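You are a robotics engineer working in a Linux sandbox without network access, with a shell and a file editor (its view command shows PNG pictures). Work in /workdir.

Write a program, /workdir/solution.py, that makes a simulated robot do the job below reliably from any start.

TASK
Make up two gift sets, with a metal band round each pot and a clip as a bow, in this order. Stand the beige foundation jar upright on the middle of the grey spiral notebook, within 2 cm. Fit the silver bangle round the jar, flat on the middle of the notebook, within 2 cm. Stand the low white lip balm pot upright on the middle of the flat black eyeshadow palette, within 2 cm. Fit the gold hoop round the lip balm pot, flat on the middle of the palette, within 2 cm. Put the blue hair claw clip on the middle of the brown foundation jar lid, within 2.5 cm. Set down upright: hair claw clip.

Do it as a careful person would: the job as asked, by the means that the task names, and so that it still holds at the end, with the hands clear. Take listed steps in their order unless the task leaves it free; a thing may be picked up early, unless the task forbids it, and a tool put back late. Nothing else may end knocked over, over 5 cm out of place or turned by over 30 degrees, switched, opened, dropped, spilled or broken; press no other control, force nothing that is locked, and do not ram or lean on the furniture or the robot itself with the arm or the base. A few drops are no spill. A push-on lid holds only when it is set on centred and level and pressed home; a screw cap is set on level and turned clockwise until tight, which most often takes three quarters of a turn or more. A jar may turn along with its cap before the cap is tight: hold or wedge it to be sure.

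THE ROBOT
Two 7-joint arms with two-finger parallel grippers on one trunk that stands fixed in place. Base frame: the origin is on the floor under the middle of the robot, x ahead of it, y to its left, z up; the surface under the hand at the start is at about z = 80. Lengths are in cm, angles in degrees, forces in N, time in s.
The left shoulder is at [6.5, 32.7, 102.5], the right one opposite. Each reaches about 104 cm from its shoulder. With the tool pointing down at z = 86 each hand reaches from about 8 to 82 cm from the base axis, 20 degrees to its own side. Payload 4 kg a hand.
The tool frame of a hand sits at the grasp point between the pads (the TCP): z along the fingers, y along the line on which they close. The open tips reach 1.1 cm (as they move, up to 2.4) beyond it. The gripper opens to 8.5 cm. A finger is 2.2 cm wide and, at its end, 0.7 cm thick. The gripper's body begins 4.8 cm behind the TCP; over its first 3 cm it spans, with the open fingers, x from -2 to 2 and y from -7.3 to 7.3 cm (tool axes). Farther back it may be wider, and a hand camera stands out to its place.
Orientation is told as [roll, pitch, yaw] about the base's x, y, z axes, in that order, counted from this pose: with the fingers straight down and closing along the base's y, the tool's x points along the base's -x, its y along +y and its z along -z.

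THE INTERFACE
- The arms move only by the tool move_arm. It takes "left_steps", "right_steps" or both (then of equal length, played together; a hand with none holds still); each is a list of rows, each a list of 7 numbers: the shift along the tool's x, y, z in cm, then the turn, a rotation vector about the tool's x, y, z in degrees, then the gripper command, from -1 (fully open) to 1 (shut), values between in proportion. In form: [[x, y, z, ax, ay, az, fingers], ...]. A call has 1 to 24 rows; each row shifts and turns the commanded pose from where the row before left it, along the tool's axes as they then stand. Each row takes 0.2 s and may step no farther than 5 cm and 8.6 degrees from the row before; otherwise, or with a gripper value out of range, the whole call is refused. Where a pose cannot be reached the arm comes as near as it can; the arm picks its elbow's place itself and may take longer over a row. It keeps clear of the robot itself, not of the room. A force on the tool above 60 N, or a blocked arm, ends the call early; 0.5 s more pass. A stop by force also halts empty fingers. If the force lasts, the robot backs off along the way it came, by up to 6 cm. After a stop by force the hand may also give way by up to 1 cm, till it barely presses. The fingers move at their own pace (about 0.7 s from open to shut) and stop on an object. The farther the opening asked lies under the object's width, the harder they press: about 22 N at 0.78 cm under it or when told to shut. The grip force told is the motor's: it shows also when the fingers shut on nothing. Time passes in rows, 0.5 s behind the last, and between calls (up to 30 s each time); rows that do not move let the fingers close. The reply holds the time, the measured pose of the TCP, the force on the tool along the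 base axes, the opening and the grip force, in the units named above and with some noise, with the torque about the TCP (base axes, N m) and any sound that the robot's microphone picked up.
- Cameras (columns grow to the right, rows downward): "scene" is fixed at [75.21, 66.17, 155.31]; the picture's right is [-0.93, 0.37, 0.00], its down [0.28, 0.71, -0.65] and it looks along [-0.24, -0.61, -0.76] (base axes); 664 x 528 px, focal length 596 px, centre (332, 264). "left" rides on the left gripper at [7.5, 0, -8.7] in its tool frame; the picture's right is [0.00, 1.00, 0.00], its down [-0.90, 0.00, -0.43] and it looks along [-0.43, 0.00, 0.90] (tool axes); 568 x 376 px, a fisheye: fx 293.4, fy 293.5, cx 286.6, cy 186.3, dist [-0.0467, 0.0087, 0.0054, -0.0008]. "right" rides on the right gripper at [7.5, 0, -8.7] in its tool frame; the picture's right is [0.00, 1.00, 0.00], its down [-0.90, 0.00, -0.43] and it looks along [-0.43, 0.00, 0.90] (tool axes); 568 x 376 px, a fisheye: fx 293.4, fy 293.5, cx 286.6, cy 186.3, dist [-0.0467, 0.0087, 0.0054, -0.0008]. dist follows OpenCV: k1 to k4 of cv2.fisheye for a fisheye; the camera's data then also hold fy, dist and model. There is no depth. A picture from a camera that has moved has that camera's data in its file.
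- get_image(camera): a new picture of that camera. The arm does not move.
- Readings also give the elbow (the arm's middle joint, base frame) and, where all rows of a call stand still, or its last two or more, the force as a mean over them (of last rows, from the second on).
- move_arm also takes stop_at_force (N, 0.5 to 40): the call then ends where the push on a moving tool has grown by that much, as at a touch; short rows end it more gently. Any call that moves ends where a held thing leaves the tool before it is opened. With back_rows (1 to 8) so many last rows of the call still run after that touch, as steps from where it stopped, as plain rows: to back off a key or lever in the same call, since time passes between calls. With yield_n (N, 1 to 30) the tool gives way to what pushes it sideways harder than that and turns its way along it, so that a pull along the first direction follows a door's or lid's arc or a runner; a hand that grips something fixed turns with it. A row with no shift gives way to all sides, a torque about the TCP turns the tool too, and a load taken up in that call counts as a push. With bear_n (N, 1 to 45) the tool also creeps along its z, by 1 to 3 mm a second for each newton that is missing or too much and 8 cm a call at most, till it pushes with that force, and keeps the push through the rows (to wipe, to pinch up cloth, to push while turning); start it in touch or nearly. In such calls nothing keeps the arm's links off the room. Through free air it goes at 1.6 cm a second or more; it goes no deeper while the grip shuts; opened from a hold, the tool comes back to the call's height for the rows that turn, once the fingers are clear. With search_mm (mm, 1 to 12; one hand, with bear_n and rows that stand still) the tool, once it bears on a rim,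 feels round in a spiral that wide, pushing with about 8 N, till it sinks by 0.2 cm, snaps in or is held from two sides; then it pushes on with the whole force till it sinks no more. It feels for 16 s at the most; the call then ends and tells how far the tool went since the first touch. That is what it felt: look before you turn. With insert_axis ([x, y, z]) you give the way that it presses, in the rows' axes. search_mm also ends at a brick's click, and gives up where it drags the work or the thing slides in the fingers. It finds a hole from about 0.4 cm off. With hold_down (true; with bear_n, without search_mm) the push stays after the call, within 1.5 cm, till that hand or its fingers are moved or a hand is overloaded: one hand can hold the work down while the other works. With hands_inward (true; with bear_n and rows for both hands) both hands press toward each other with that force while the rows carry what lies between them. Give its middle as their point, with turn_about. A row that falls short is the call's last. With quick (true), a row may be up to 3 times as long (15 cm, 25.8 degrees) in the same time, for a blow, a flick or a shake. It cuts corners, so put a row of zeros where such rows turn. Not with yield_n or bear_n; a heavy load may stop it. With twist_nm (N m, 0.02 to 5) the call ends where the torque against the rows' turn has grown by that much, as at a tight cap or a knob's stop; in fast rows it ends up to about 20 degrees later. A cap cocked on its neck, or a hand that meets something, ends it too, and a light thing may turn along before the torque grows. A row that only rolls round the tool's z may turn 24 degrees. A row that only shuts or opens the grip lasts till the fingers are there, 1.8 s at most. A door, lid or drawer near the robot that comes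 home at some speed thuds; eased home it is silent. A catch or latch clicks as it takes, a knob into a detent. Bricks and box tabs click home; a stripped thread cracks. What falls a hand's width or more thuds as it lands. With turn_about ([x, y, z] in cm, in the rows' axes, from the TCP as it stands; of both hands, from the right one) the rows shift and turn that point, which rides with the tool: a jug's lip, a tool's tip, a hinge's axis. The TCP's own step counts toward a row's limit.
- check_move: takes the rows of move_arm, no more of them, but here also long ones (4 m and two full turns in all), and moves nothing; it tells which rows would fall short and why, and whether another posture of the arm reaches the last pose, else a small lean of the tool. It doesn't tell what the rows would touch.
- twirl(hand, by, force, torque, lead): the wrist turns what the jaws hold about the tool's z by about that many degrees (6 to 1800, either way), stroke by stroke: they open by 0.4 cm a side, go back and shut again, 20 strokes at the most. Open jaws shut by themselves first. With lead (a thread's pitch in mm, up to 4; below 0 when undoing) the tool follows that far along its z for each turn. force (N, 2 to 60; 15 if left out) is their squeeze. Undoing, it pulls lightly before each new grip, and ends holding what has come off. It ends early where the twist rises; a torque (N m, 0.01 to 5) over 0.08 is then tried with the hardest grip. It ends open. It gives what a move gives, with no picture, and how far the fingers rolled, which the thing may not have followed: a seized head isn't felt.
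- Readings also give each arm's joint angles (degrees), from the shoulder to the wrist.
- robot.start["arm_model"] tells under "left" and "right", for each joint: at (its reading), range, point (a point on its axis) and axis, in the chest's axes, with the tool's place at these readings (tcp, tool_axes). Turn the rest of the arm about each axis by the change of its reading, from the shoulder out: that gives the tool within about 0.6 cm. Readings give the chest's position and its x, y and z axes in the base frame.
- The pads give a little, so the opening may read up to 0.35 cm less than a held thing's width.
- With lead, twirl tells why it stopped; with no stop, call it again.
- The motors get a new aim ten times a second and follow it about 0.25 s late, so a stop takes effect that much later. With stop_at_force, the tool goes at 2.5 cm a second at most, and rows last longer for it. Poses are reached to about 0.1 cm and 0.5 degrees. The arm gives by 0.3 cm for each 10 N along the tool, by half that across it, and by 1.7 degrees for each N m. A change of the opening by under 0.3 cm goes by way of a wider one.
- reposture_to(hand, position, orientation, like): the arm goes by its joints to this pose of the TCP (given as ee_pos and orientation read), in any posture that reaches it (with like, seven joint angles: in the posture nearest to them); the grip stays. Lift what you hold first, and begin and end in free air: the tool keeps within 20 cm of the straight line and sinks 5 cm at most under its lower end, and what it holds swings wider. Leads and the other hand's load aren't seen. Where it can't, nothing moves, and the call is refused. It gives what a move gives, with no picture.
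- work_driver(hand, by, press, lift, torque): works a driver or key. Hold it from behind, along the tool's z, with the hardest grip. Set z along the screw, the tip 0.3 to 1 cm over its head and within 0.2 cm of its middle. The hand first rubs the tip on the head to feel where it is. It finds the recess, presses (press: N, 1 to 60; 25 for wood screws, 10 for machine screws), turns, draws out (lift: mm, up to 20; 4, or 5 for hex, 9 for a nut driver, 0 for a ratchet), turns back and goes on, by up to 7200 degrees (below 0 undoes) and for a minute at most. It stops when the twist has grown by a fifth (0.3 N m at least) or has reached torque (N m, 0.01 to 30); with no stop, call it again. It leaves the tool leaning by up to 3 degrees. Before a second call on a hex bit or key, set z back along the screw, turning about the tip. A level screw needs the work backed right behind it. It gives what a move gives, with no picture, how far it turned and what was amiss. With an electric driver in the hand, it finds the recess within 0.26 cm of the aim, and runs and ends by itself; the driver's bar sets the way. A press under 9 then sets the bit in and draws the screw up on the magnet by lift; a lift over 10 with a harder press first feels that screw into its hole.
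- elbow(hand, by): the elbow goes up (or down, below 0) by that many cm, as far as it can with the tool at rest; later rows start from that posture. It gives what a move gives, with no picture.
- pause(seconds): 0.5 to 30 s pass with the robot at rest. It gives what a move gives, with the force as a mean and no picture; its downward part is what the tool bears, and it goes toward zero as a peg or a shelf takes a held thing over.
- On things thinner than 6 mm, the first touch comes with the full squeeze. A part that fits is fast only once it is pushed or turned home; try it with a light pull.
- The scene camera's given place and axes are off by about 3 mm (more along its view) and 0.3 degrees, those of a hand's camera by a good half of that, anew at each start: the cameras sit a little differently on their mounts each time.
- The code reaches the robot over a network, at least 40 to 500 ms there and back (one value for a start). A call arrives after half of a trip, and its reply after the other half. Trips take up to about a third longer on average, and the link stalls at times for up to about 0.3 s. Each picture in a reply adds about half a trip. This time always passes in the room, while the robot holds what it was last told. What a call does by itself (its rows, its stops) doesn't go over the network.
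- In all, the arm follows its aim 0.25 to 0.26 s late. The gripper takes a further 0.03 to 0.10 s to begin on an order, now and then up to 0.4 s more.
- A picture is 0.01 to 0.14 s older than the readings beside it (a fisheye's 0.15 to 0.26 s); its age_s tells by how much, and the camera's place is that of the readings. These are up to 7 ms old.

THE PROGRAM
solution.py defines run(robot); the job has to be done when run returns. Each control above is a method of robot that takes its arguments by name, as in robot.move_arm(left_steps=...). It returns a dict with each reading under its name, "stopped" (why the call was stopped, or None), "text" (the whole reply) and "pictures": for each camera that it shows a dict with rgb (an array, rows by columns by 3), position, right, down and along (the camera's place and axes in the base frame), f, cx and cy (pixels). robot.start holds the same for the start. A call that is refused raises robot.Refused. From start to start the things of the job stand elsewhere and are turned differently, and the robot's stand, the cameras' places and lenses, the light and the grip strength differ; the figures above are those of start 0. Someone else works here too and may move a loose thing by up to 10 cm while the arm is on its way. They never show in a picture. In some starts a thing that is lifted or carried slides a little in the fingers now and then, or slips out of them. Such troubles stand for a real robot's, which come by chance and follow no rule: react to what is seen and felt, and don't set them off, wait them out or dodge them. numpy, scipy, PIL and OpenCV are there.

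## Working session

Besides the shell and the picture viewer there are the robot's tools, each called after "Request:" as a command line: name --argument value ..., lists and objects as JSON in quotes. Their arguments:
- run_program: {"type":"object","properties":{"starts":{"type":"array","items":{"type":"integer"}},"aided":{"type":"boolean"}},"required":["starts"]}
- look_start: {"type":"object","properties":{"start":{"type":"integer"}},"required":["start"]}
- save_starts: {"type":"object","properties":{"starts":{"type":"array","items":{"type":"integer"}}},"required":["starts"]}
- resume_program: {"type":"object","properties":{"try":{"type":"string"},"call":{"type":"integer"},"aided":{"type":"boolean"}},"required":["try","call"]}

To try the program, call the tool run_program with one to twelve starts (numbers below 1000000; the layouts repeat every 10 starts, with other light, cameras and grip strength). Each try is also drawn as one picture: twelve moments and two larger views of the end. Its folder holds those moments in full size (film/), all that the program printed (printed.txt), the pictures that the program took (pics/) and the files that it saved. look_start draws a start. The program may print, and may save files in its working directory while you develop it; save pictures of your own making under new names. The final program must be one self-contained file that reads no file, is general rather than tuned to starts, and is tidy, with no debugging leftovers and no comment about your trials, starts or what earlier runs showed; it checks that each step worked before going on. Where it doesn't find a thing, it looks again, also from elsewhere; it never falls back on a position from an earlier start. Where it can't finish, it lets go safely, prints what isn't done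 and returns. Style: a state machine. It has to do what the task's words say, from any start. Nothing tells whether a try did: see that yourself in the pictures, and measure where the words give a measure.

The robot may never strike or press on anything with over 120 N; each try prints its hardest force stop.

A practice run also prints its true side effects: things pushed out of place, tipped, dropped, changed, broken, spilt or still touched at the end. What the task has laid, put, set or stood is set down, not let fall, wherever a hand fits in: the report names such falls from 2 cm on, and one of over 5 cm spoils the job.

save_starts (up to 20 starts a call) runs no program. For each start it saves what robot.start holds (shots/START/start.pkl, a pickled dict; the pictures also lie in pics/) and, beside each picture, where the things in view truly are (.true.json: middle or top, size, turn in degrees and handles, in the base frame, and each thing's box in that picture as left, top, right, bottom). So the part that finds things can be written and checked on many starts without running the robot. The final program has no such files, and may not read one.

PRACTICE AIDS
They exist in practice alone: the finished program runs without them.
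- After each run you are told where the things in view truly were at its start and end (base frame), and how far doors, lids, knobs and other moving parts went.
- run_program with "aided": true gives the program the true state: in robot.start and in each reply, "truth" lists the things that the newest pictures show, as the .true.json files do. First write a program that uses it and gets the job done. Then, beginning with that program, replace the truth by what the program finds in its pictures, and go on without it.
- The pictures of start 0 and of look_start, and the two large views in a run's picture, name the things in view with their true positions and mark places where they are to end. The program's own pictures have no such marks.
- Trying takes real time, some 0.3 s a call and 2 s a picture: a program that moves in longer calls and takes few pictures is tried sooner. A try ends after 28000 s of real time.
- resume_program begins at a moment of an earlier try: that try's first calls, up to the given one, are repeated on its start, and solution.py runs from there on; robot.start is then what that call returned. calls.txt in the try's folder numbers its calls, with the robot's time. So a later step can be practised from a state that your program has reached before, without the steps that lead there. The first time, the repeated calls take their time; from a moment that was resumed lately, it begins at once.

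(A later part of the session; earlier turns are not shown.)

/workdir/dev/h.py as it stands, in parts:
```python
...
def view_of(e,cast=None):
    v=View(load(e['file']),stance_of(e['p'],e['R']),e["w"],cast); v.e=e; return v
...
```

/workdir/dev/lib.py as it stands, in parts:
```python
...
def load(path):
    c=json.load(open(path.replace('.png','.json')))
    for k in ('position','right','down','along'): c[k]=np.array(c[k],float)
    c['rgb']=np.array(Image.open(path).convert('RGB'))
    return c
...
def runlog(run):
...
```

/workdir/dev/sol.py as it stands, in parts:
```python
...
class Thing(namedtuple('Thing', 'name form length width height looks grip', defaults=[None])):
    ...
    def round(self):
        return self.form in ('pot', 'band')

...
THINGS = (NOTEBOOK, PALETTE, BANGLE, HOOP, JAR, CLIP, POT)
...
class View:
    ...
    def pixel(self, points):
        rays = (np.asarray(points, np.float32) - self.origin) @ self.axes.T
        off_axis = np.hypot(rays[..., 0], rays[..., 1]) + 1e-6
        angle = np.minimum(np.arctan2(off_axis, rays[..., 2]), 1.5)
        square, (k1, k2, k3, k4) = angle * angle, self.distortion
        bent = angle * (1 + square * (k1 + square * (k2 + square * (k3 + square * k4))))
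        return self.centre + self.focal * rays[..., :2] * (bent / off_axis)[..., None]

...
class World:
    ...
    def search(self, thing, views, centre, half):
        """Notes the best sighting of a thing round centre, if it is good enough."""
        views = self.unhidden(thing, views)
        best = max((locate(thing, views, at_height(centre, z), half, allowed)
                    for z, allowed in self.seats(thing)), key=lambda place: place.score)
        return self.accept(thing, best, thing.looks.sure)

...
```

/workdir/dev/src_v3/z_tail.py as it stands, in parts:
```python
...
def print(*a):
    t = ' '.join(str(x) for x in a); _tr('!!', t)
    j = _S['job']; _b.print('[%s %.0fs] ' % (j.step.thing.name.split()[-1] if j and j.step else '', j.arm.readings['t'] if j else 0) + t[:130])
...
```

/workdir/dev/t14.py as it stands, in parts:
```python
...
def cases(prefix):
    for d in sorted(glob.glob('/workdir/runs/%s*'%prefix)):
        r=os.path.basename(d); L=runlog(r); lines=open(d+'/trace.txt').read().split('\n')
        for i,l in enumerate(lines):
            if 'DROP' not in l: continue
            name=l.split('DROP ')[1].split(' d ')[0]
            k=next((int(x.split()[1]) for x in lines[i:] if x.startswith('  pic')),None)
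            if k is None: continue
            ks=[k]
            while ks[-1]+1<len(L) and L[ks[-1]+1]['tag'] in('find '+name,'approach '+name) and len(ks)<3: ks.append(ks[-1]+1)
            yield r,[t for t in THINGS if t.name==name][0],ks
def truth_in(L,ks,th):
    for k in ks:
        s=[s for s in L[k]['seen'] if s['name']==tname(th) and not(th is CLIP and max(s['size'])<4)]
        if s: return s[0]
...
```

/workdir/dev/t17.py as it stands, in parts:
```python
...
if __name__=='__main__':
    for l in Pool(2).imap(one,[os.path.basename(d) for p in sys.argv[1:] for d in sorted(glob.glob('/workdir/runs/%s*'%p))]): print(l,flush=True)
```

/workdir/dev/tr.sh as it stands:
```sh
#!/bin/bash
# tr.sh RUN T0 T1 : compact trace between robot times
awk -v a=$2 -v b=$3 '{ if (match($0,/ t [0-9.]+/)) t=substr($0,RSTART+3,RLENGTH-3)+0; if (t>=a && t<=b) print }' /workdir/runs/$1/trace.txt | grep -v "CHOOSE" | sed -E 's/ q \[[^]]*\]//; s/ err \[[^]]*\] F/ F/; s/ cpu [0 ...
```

```bash
cd /workdir/dev; cat > crop.py <<'E'
# crop.py RUN:name:k,k,k ...  crops round the true place of a thing
from t14 import *
ims=[]
for a in sys.argv[1:]:
    r,n,ks=a.split(':'); ks=[int(k) for k in ks.split(',')]; L=runlog(r); th=[t for t in THINGS if n in t.name][0]
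    for k in ks:
        t=truth_in(L,[k]+ks,th); v=view_of(L[k]); c=np.array(t['centre']); p=v.pixel(c); rgb=np.asarray(load(L[k]['file'])['rgb'])
        s=int(min(300,14*v.focal[0]/np.linalg.norm(v.origin-c)))
        ims.append(cv2.resize(cv2.getRectSubPix(rgb,(s,s),(float(p[0]),float(p[1]))),(300,300),interpolation=cv2.INTER_CUBIC))
while len(ims)%4: ims.append(0*ims[0])
Image.fromarray(np.vstack([np.hstack(ims[i:i+4]) for i in range(0,len(ims),4)])).save('/workdir/v/a.png')
E
python crop.py 015_start50:hoop:58,59,60,61 015_start52:bangle:22,23,24 015_start53:hoop:46,47,48 015_start54:hoop:54,55,56,57 015_start55:hoop:55,58; ./tr.sh 015_start54 520 536 150; ./tr.sh 015_start55 496 507 150;  ./tr.sh 015_start55 538 551 150
```

```text
  mv 20  t 526.3 [69.0, 20.64, 89.0] h15 t60 F [0.6, -0.5, 0.7] w 7.18 0.0  
  mv 1  t 527.2 [68.97, 20.35, 86.95] h15 t60 F [-0.5, -0.2, 0.0] w 7.18 0.2  
  pic 57
  see hoop OK 0.20 [70.31, 20.91, 83.02] yaw 0 err [9.31, 7.31] tilt 0 yaw -20.0 z [81.5, 81.8]
== GRIP hoop t 530.6
  mv 2  t 532.4 [68.74, 20.43, 85.21] h15 t60 F [0.1, -0.3, -0.5] w 7.18 0.1  
  mv 4 s3 t 533.9 [68.85, 20.42, 83.26] h15 t60 F [-0.5, 0.2, 0.3] w 7.18 0.0  
  mv 1  t 535.2 [68.84, 20.4, 83.28] h15 t60 F [0.2, -0.3, 0.3] w 5.45 31.2  
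!! Setback in GRIP: the fingers missed the hoop
== RECOVER hoop t 535.2
  mv 21  t 502.1 [60.04, 10.12, 88.84] h-65 t18 F [-1.0, -0.3, 0.0] w 7.22 0.0  ['left hand out of reach, approached as far as the arm can: row 19 (ro
  mv 4  t 502.9 [60.02, 10.09, 88.87] h-65 t18 F [-0.3, -0.6, -0.1] w 7.22 0.0  ['left hand out of reach, approached as far as the arm can: row 1 (row
  pic 58
  see hoop OK 0.55 [63.12, 13.04, 80.0] yaw 44 err [0.02, 0.54] tilt 5 yaw -151.0 z [79.9, 81.0]
== GRIP hoop t 504.9
  mv 7  t 506.2 [60.02, 10.09, 88.86] h-65 t18 F [-0.6, -0.4, 0.4] w 7.22 0.0  ['left hand out of reach, approached as far as the arm can: row 1 (row 
!! Setback in GRIP: the arm does not reach its goal
== RECOVER hoop t 506.2
  mv 19  t 541.8 [62.94, 13.06, 89.19] h76 t0 F [1.0, 0.6, -1.0] w 7.22 0.1  
  mv 2  t 542.8 [62.9, 13.03, 85.66] h76 t0 F [0.7, 0.0, -0.2] w 7.22 0.0  
  pic 62
  see hoop OK 0.28 [63.09, 13.11, 80.88] yaw 0 err [-0.01, 0.61] tilt 5 yaw -151.0 z [79.9, 81.0]
== GRIP hoop t 547.2
  mv 2  t 548.7 [63.06, 13.1, 84.0] h76 t0 F [0.3, 0.2, 0.6] w 7.22 0.0  
  mv 4 s3 t 550.1 [63.06, 13.19, 83.07] h76 t0 F [0.0, -0.3, 0.8] w 7.22 0.7 STOP4 the force on the tool changed by as much as was asked; the commande
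!! Setback in GRIP: the fingers met something beside the hoop
== RECOVER hoop t 550.1
```

View /workdir/v/a.png

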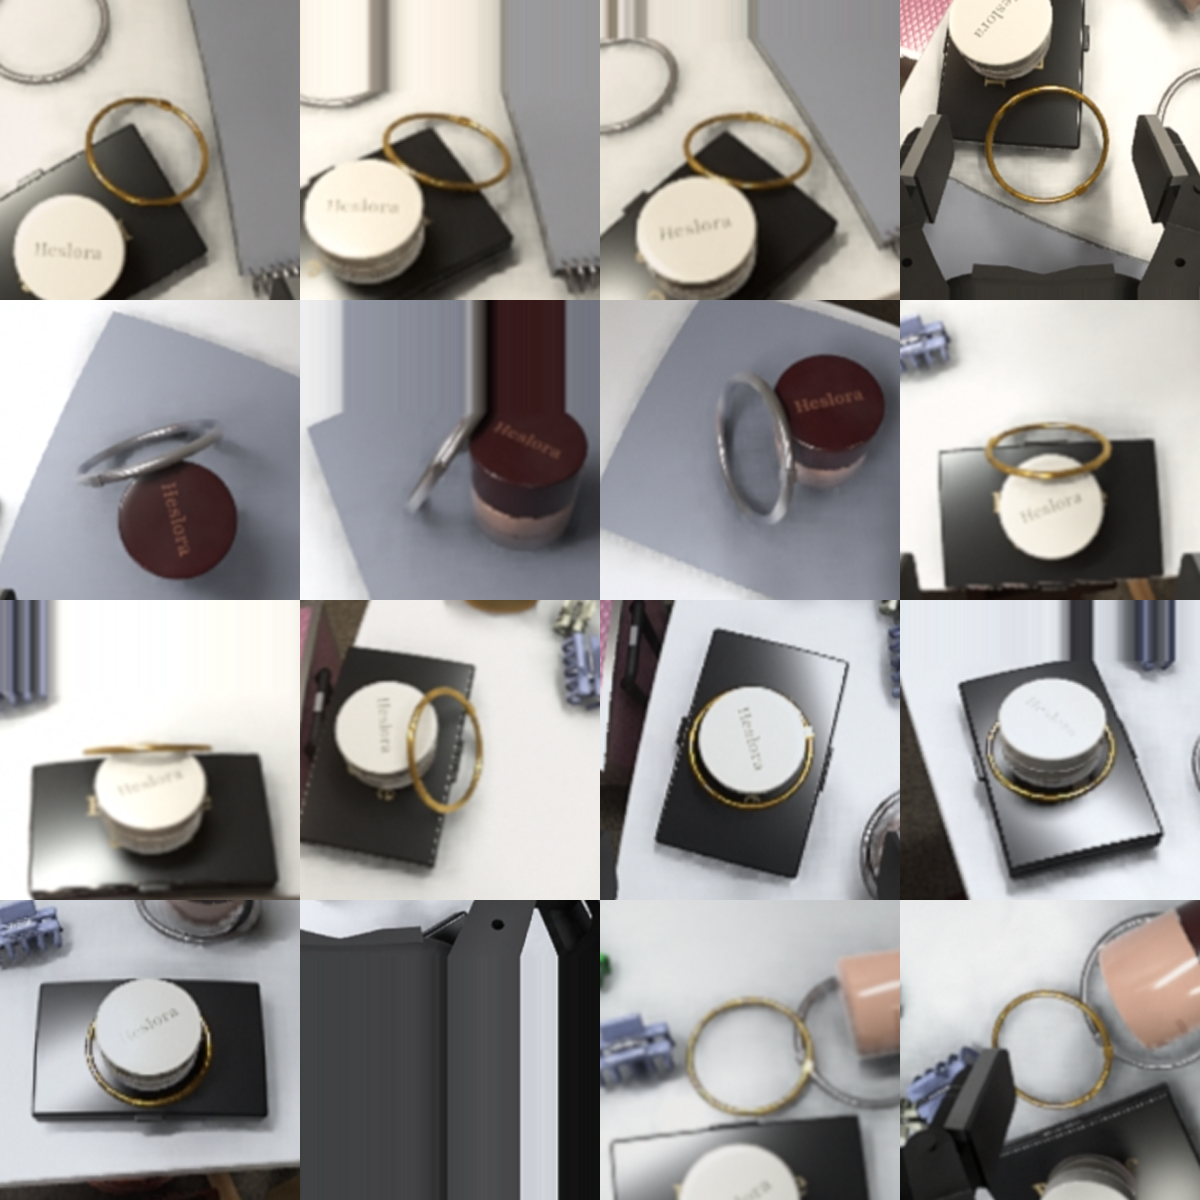

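```bash
cd /workdir/dev; grep -n "out of reach" /workdir/runs/01[2-5]*/trace.txt | sed -E 's#/workdir/runs/##; s#/trace.txt##; s/ F .*//' | cut -c1-170 | head -30; echo; awk '/^  mv/{ if ($0 ~ / t (48[0-9]|49[0-9]|50[0-2])\./) print }' /workdir/runs/015_start55/trace.txt | sed -E 's/ F .*//; s/err \[[^]]*\]//' | cut -c1-140; python - <<'E'
import pickle,glob
f=sorted(glob.glob('/workdir/shots/0/start.pkl'))[0]; s=pickle.load(open(f,'rb'))
m=s['arm_model']['left']; print([j['range'] for j in (m['joints'] if 'joints' in m else m)])
E
```

```text
013_start40:416:  mv 30  t 616.6 [43.82, 30.26, 91.84] h0 t35 err [0.0, 0.0, 0.0] q [59, 8, 58, 145, -133, 6, 128]
013_start42:268:  mv 20  t 380.5 [70.62, 3.02, 83.45] h-56 t30 err [0.0, 0.0, 0.0] q [-12, 85, -94, 72, -91, -66, 175]
013_start42:288:  mv 7  t 401.0 [67.7, 4.61, 86.2] h-52 t10 err [-0.71, 0.25, -0.1] q [0, 80, -96, 56, -94, -91, 175]
013_start42:316:  mv 15  t 434.0 [54.23, 15.0, 86.1] h-67 t37 err [0.0, 0.0, 0.0] q [-40, 89, -103, 111, -93, -65, 175]
013_start42:317:  mv 7  t 435.0 [55.46, 13.66, 85.87] h-67 t38 err [0.0, 0.0, 0.0] q [-37, 94, -108, 109, -89, -70, 175]
013_start42:321:  mv 13  t 438.4 [55.61, 13.57, 85.77] h-67 t38 err [0.0, 0.0, 0.0] q [-37, 94, -108, 109, -89, -71, 175]
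013_start42:327:  mv 6  t 443.1 [59.29, 9.11, 91.82] h-67 t38 err [0.0, 0.0, 0.0] q [-26, 92, -117, 98, -89, -79, 175]
013_start42:332:  mv 6  t 448.0 [61.54, 4.15, 86.34] h-67 t37 err [0.0, 0.0, 0.0] q [-22, 89, -103, 93, -89, -66, 176]
013_start42:333:  mv 1  t 448.8 [61.51, 4.05, 86.27] h-67 t37 err [0.0, 0.0, 0.0] q [-22, 91, -104, 93, -87, -68, 176]
013_start42:365:  mv 6  t 483.4 [56.98, 13.52, 87.32] h-67 t33 err [0.0, 0.0, 0.0] q [-31, 94, -114, 103, -88, -82, 175]
013_start42:373:  mv 9  t 490.4 [57.06, 13.62, 87.69] h-67 t32 err [0.0, 0.0, 0.0] q [-30, 95, -116, 102, -88, -85, 176]
013_start42:378:  mv 15  t 495.3 [57.21, 13.7, 87.73] h-66 t32 err [0.0, 0.0, 0.0] q [-30, 94, -114, 102, -88, -83, 175]
013_start43:308:  mv 9  t 474.7 [59.58, 13.71, 87.67] h-61 t-0 err [0.0, 0.0, 0.0] q [-7, 86, -112, 72, -87, -112, 175]
013_start43:309:  mv 5  t 475.9 [59.6, 13.77, 87.59] h-60 t0 err [0.0, 0.0, 0.0] q [-7, 87, -114, 73, -85, -114, 175]
013_start43:319:  mv 9  t 490.8 [59.61, 14.64, 87.21] h-60 t-0 err [0.0, 0.0, 0.0] q [-10, 84, -107, 73, -92, -108, 175]
013_start43:335:  mv 10  t 514.6 [57.23, 18.55, 94.08] h-63 t30 err [0.0, 0.0, 0.0] q [-23, 99, -139, 99, -84, -110, 175]
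013_start46:326:  mv 11  t 471.0 [48.94, 21.67, 87.47] h-75 t15 err [0.0, 0.0, 0.0] q [-25, 100, -132, 108, -91, -117, 176]
013_start46:330:  mv 4  t 475.1 [48.96, 21.94, 87.96] h-74 t16 err [0.0, 0.0, 0.0] q [-26, 100, -132, 108, -92, -117, 176]
013_start46:462:  mv 10  t 627.1 [49.17, 6.03, 92.63] h-81 t30 err [0.0, 0.0, 0.0] q [-18, 91, -123, 104, -94, -92, 175]
013_start46:466:  mv 31  t 634.5 [49.19, 8.98, 92.48] h-81 t30 err [0.0, 0.0, 0.0] q [-10, 103, -143, 105, -86, -114, 176]
013_start46:468:  mv 23  t 639.1 [48.95, 10.52, 92.21] h-80 t30 err [0.0, 0.0, 0.0] q [-11, 105, -146, 106, -85, -117, 175]
013_start46:470:  mv 18  t 643.5 [48.75, 12.16, 92.18] h-80 t30 err [0.0, 0.0, 0.0] q [-15, 104, -144, 108, -88, -115, 175]
013_start46:472:  mv 12  t 647.4 [48.61, 13.2, 92.09] h-80 t30 err [0.0, 0.0, 0.0] q [-15, 105, -146, 109, -88, -117, 176]
015_start50:203:  mv 18  t 392.9 [56.97, 30.53, 92.69] h-53 t30 err [0.0, 0.0, 0.0] q [-42, 98, -133, 103, -89, -103, 176]
015_start50:208:  mv 14  t 398.6 [56.97, 30.45, 91.58] h-53 t30 err [0.0, 0.0, 0.0] q [-42, 99, -132, 104, -88, -103, 175]
015_start50:263:  mv 10  t 472.8 [48.66, 25.05, 92.2] h-69 t34 err [0.0, 0.0, 0.0] q [-32, 107, -149, 114, -93, -117, 175]
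015_start50:268:  mv 20  t 491.2 [48.51, 25.16, 91.05] h-69 t33 err [0.0, 0.0, 0.0] q [-32, 109, -148, 115, -92, -117, 176]
015_start50:286:  mv 19  t 526.3 [52.67, 16.5, 93.05] h-71 t30 err [0.0, 0.0, 0.0] q [-22, 101, -140, 104, -87, -111, 176]
015_start50:291:  mv 21  t 544.4 [52.68, 16.48, 92.52] h-71 t30 err [0.0, 0.0, 0.0] q [-23, 101, -139, 105, -88, -110, 176]
015_start50:336:  mv 11  t 631.0 [51.45, 24.9, 93.62] h-67 t30 err [0.0, 0.0, 0.0] q [-30, 103, -146, 108, -91, -118, 176]

  mv 21  t 502.1 [60.04, 10.12, 88.84] h-65 t18  q [-16, 86, -111, 84, -91, -94, 175]
  mv 4  t 502.9 [60.02, 10.09, 88.87] h-65 t18  q [-16, 86, -111, 84, -91, -94, 175]Traceback (most recent call last):
  File "<stdin>", line 3, in <module>
TypeError: string indices must be integers, not 'str'
```

```bash
cd /workdir/dev; cat > qs.py <<'E'
import sys,re,glob,os,numpy as np
for p in sys.argv[1:]:
  for d in sorted(glob.glob('/workdir/runs/%s*'%p)):
    st=''; prev=None; Q=[]; shown=0
    for l in open(d+'/trace.txt'):
        if l.startswith('=='): st=l.split(' t ')[0][3:]
        m=re.search(r' t ([\d.]+) (\[.*?\]) h(-?\d+) t(-?\d+) .* q (\[.*?\])',l)
        if not m or st.startswith('PREP'): continue
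        q=eval(m[5]); Q.append(q); cur=(st,m[1],np.round(eval(m[2])).astype(int).tolist(),'h'+m[3],'t'+m[4],q)
        if prev and q[5]<0<=prev[5][5] and shown<1: print('   ',prev,'\n ->',cur); shown+=1
        prev=cur
    Q=np.array(Q); print(os.path.basename(d),'min',Q.min(0).tolist(),'max',Q.max(0).tolist())
E
python qs.py 012 013 015 | cut -c1-150; python - <<'E'
import pickle
s=pickle.load(open('/workdir/shots/0/start.pkl','rb')); m=s['arm_model']['left']; print({k:(v if k=='range' else '') for k,v in m.items()})
E
```

```text
012_start30 min [-37, -16, -53, 43, -48, 20, -96] max [90, 70, 51, 124, 46, 78, 120]
    ('CARRY bangle', '142.2', [55, 2, 91], 'h-63', 't40', [-7, 37, -38, 108, -20, 12, 63]) 
 -> ('CARRY bangle', '150.4', [55, 2, 85], 'h-63', 't50', [-24, 62, -62, 116, -44, -14, 107])
012_start31 min [-29, -16, -70, 37, -50, -22, -71] max [42, 69, 48, 124, 68, 82, 109]
012_start32 min [-23, -16, -36, 36, -53, 21, -79] max [65, 70, 49, 123, 19, 81, 120]
012_start33 min [-38, -16, -41, 48, -33, 23, -73] max [72, 67, 55, 124, 18, 76, 115]
012_start34 min [-45, -20, -35, 39, -32, 20, -88] max [58, 69, 34, 123, 25, 80, 106]
012_start35 min [-38, -16, -65, 49, -37, 16, -102] max [70, 64, 52, 124, 39, 78, 119]
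012_start36 min [-38, -18, -36, 45, -40, 14, -72] max [66, 62, 59, 130, 24, 79, 124]
    ('PUT bangle', '167.0', [53, 2, 91], 'h-64', 't40', [4, 31, -22, 112, -61, 18, 100]) 
 -> ('PUT bangle', '170.5', [53, 2, 84], 'h-64', 't40', [-12, 49, -48, 114, -70, -4, 120])
012_start37 min [-28, -16, -51, 38, -78, -8, -69] max [66, 68, 51, 124, 20, 86, 125]
012_start38 min [-37, -16, -51, 42, -36, 17, -77] max [85, 69, 41, 124, 23, 75, 114]
012_start39 min [-37, -18, -41, 44, -35, 20, -75] max [61, 65, 58, 124, 19, 78, 114]
    ('FIND lip balm pot', '332.0', [57, 28, 93], 'h-70', 't31', [-16, 32, -6, 96, -34, 53, 103]) 
 -> ('APPROACH lip balm pot', '340.2', [59, 24, 86], 'h35', 't38', [-2, 46, -46, 109, -93, -64, 50])
013_start40 min [-45, -4, -84, 44, -170, -89, -95] max [96, 68, 73, 145, 46, 79, 169]
013_start41 min [-37, -16, -66, 43, -62, 6, -134] max [69, 71, 62, 124, 92, 82, 113]
    ('FIND lip balm pot', '324.2', [58, 28, 93], 'h-80', 't30', [-23, 37, -17, 87, -23, 59, 102]) 
 -> ('APPROACH lip balm pot', '332.9', [62, 13, 87], 'h40', 't38', [23, 47, -24, 88, -114, -62, 59])
013_start42 min [-114, 3, -138, 37, -160, -102, -80] max [96, 95, 62, 122, 41, 94, 176]
    ('FIND lip balm pot', '320.3', [53, 37, 93], 'h-72', 't30', [-15, 31, 13, 98, -41, 64, 121]) 
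 -> ('APPROACH lip balm pot', '330.4', [59, 25, 86], 'h45', 't38', [54, 42, 40, 107, -157, -26, 89])
013_start43 min [-72, -30, -139, 50, -174, -114, -38] max [72, 99, 56, 124, 41, 83, 176]
    ('FIND lip balm pot', '214.4', [53, 22, 93], 'h-90', 't30', [-4, 32, 1, 95, -35, 62, 115]) 
 -> ('APPROACH lip balm pot', '223.7', [52, 9, 86], 'h15', 't38', [77, 40, 44, 114, -158, -14, 100])
013_start44 min [-80, 3, -130, 38, -163, -67, -3] max [82, 70, 48, 123, 4, 79, 175]
    ('CARRY lip balm pot', '250.0', [59, 21, 86], 'h-61', 't39', [-16, 38, -13, 107, -57, 33, 117]) 
 -> ('LAY_DOWN lip balm pot', '256.8', [61, 12, 85], 'h15', 't38', [4, 51, -50, 104, -85, -62, 60])
013_start45 min [-37, -16, -71, 43, -129, -62, -95] max [74, 66, 58, 127, 55, 80, 146]
    ('FIND lip balm pot', '313.6', [54, 27, 92], 'h-54', 't40', [-32, 27, -22, 114, -52, 35, 111]) 
 -> ('APPROACH lip balm pot', '320.3', [56, 26, 86], 'h20', 't38', [-19, 53, -67, 121, -78, -72, 56])
013_start46 min [-102, -12, -146, 34, -168, -117, -23] max [86, 105, 54, 133, 26, 94, 176]
    ('FIND lip balm pot', '271.9', [61, 31, 93], 'h-67', 't30', [-24, 37, -16, 88, -25, 53, 93]) 
 -> ('APPROACH lip balm pot', '279.4', [63, 27, 87], 'h40', 't38', [18, 38, -8, 102, -113, -42, 64])
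013_start47 min [-65, -16, -98, 36, -169, -88, -102] max [84, 77, 65, 124, 64, 82, 175]
    ('FIND lip balm pot', '357.2', [57, 33, 93], 'h-70', 't31', [-56, 62, -83, 92, 41, 60, 46]) 
 -> ('APPROACH lip balm pot', '368.3', [60, 23, 86], 'h35', 't38', [4, 43, -37, 106, -98, -58, 54])
015_start50 min [-62, -16, -149, 40, -170, -118, -109] max [87, 109, 86, 131, 52, 76, 176]
015_start51 min [-50, -22, -66, 44, -42, 20, -72] max [73, 67, 82, 127, 24, 78, 101]
015_start52 min [-31, -16, -79, 38, -50, 17, -114] max [88, 71, 77, 124, 44, 82, 114]
    ('RECOVER hair claw clip', '1057.1', [56, 6, 91], 'h-81', 't22', [6, 37, -18, 88, -12, 46, 68]) 
 -> ('LEAVE hair claw clip', '1066.3', [42, 30, 108], 'h-0', 't35', [-95, 28, -131, 123, -129, -54, 123])
015_start53 min [-95, -4, -131, 43, -129, -54, -118] max [97, 73, 84, 126, 50, 82, 123]
    ('FIND hoop', '501.9', [54, 21, 93], 'h-49', 't30', [-45, 42, -70, 111, 42, 32, 6]) 
 -> ('APPROACH hoop', '526.3', [69, 21, 89], 'h15', 't60', [0, 52, -41, 112, -56, -68, 42])
015_start54 min [-56, -18, -128, 38, -133, -98, -101] max [81, 105, 78, 123, 65, 85, 176]
    ('FIND lip balm pot', '325.5', [38, 5, 94], 'h13', 't30', [111, 31, 70, 118, -4, 35, -59]) 
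 -> ('APPROACH lip balm pot', '333.8', [47, 8, 88], 'h-5', 't38', [84, 34, 52, 129, 42, -4, -82])
015_start55 min [-64, -17, -120, 43, -163, -102, -82] max [111, 88, 70, 130, 42, 77, 176]
{'at': '', 'range': [[-175.0, 175.0], [-126.0, 126.0], [-175.0, 175.0], [2.0, 145.0], [-175.0, 175.0], [-117.0, 117.0], [-175.0, 175.0]], 'point': '', 'axis': '', 'slides': '', 'tcp': '', 'tool_axes': ''}
```

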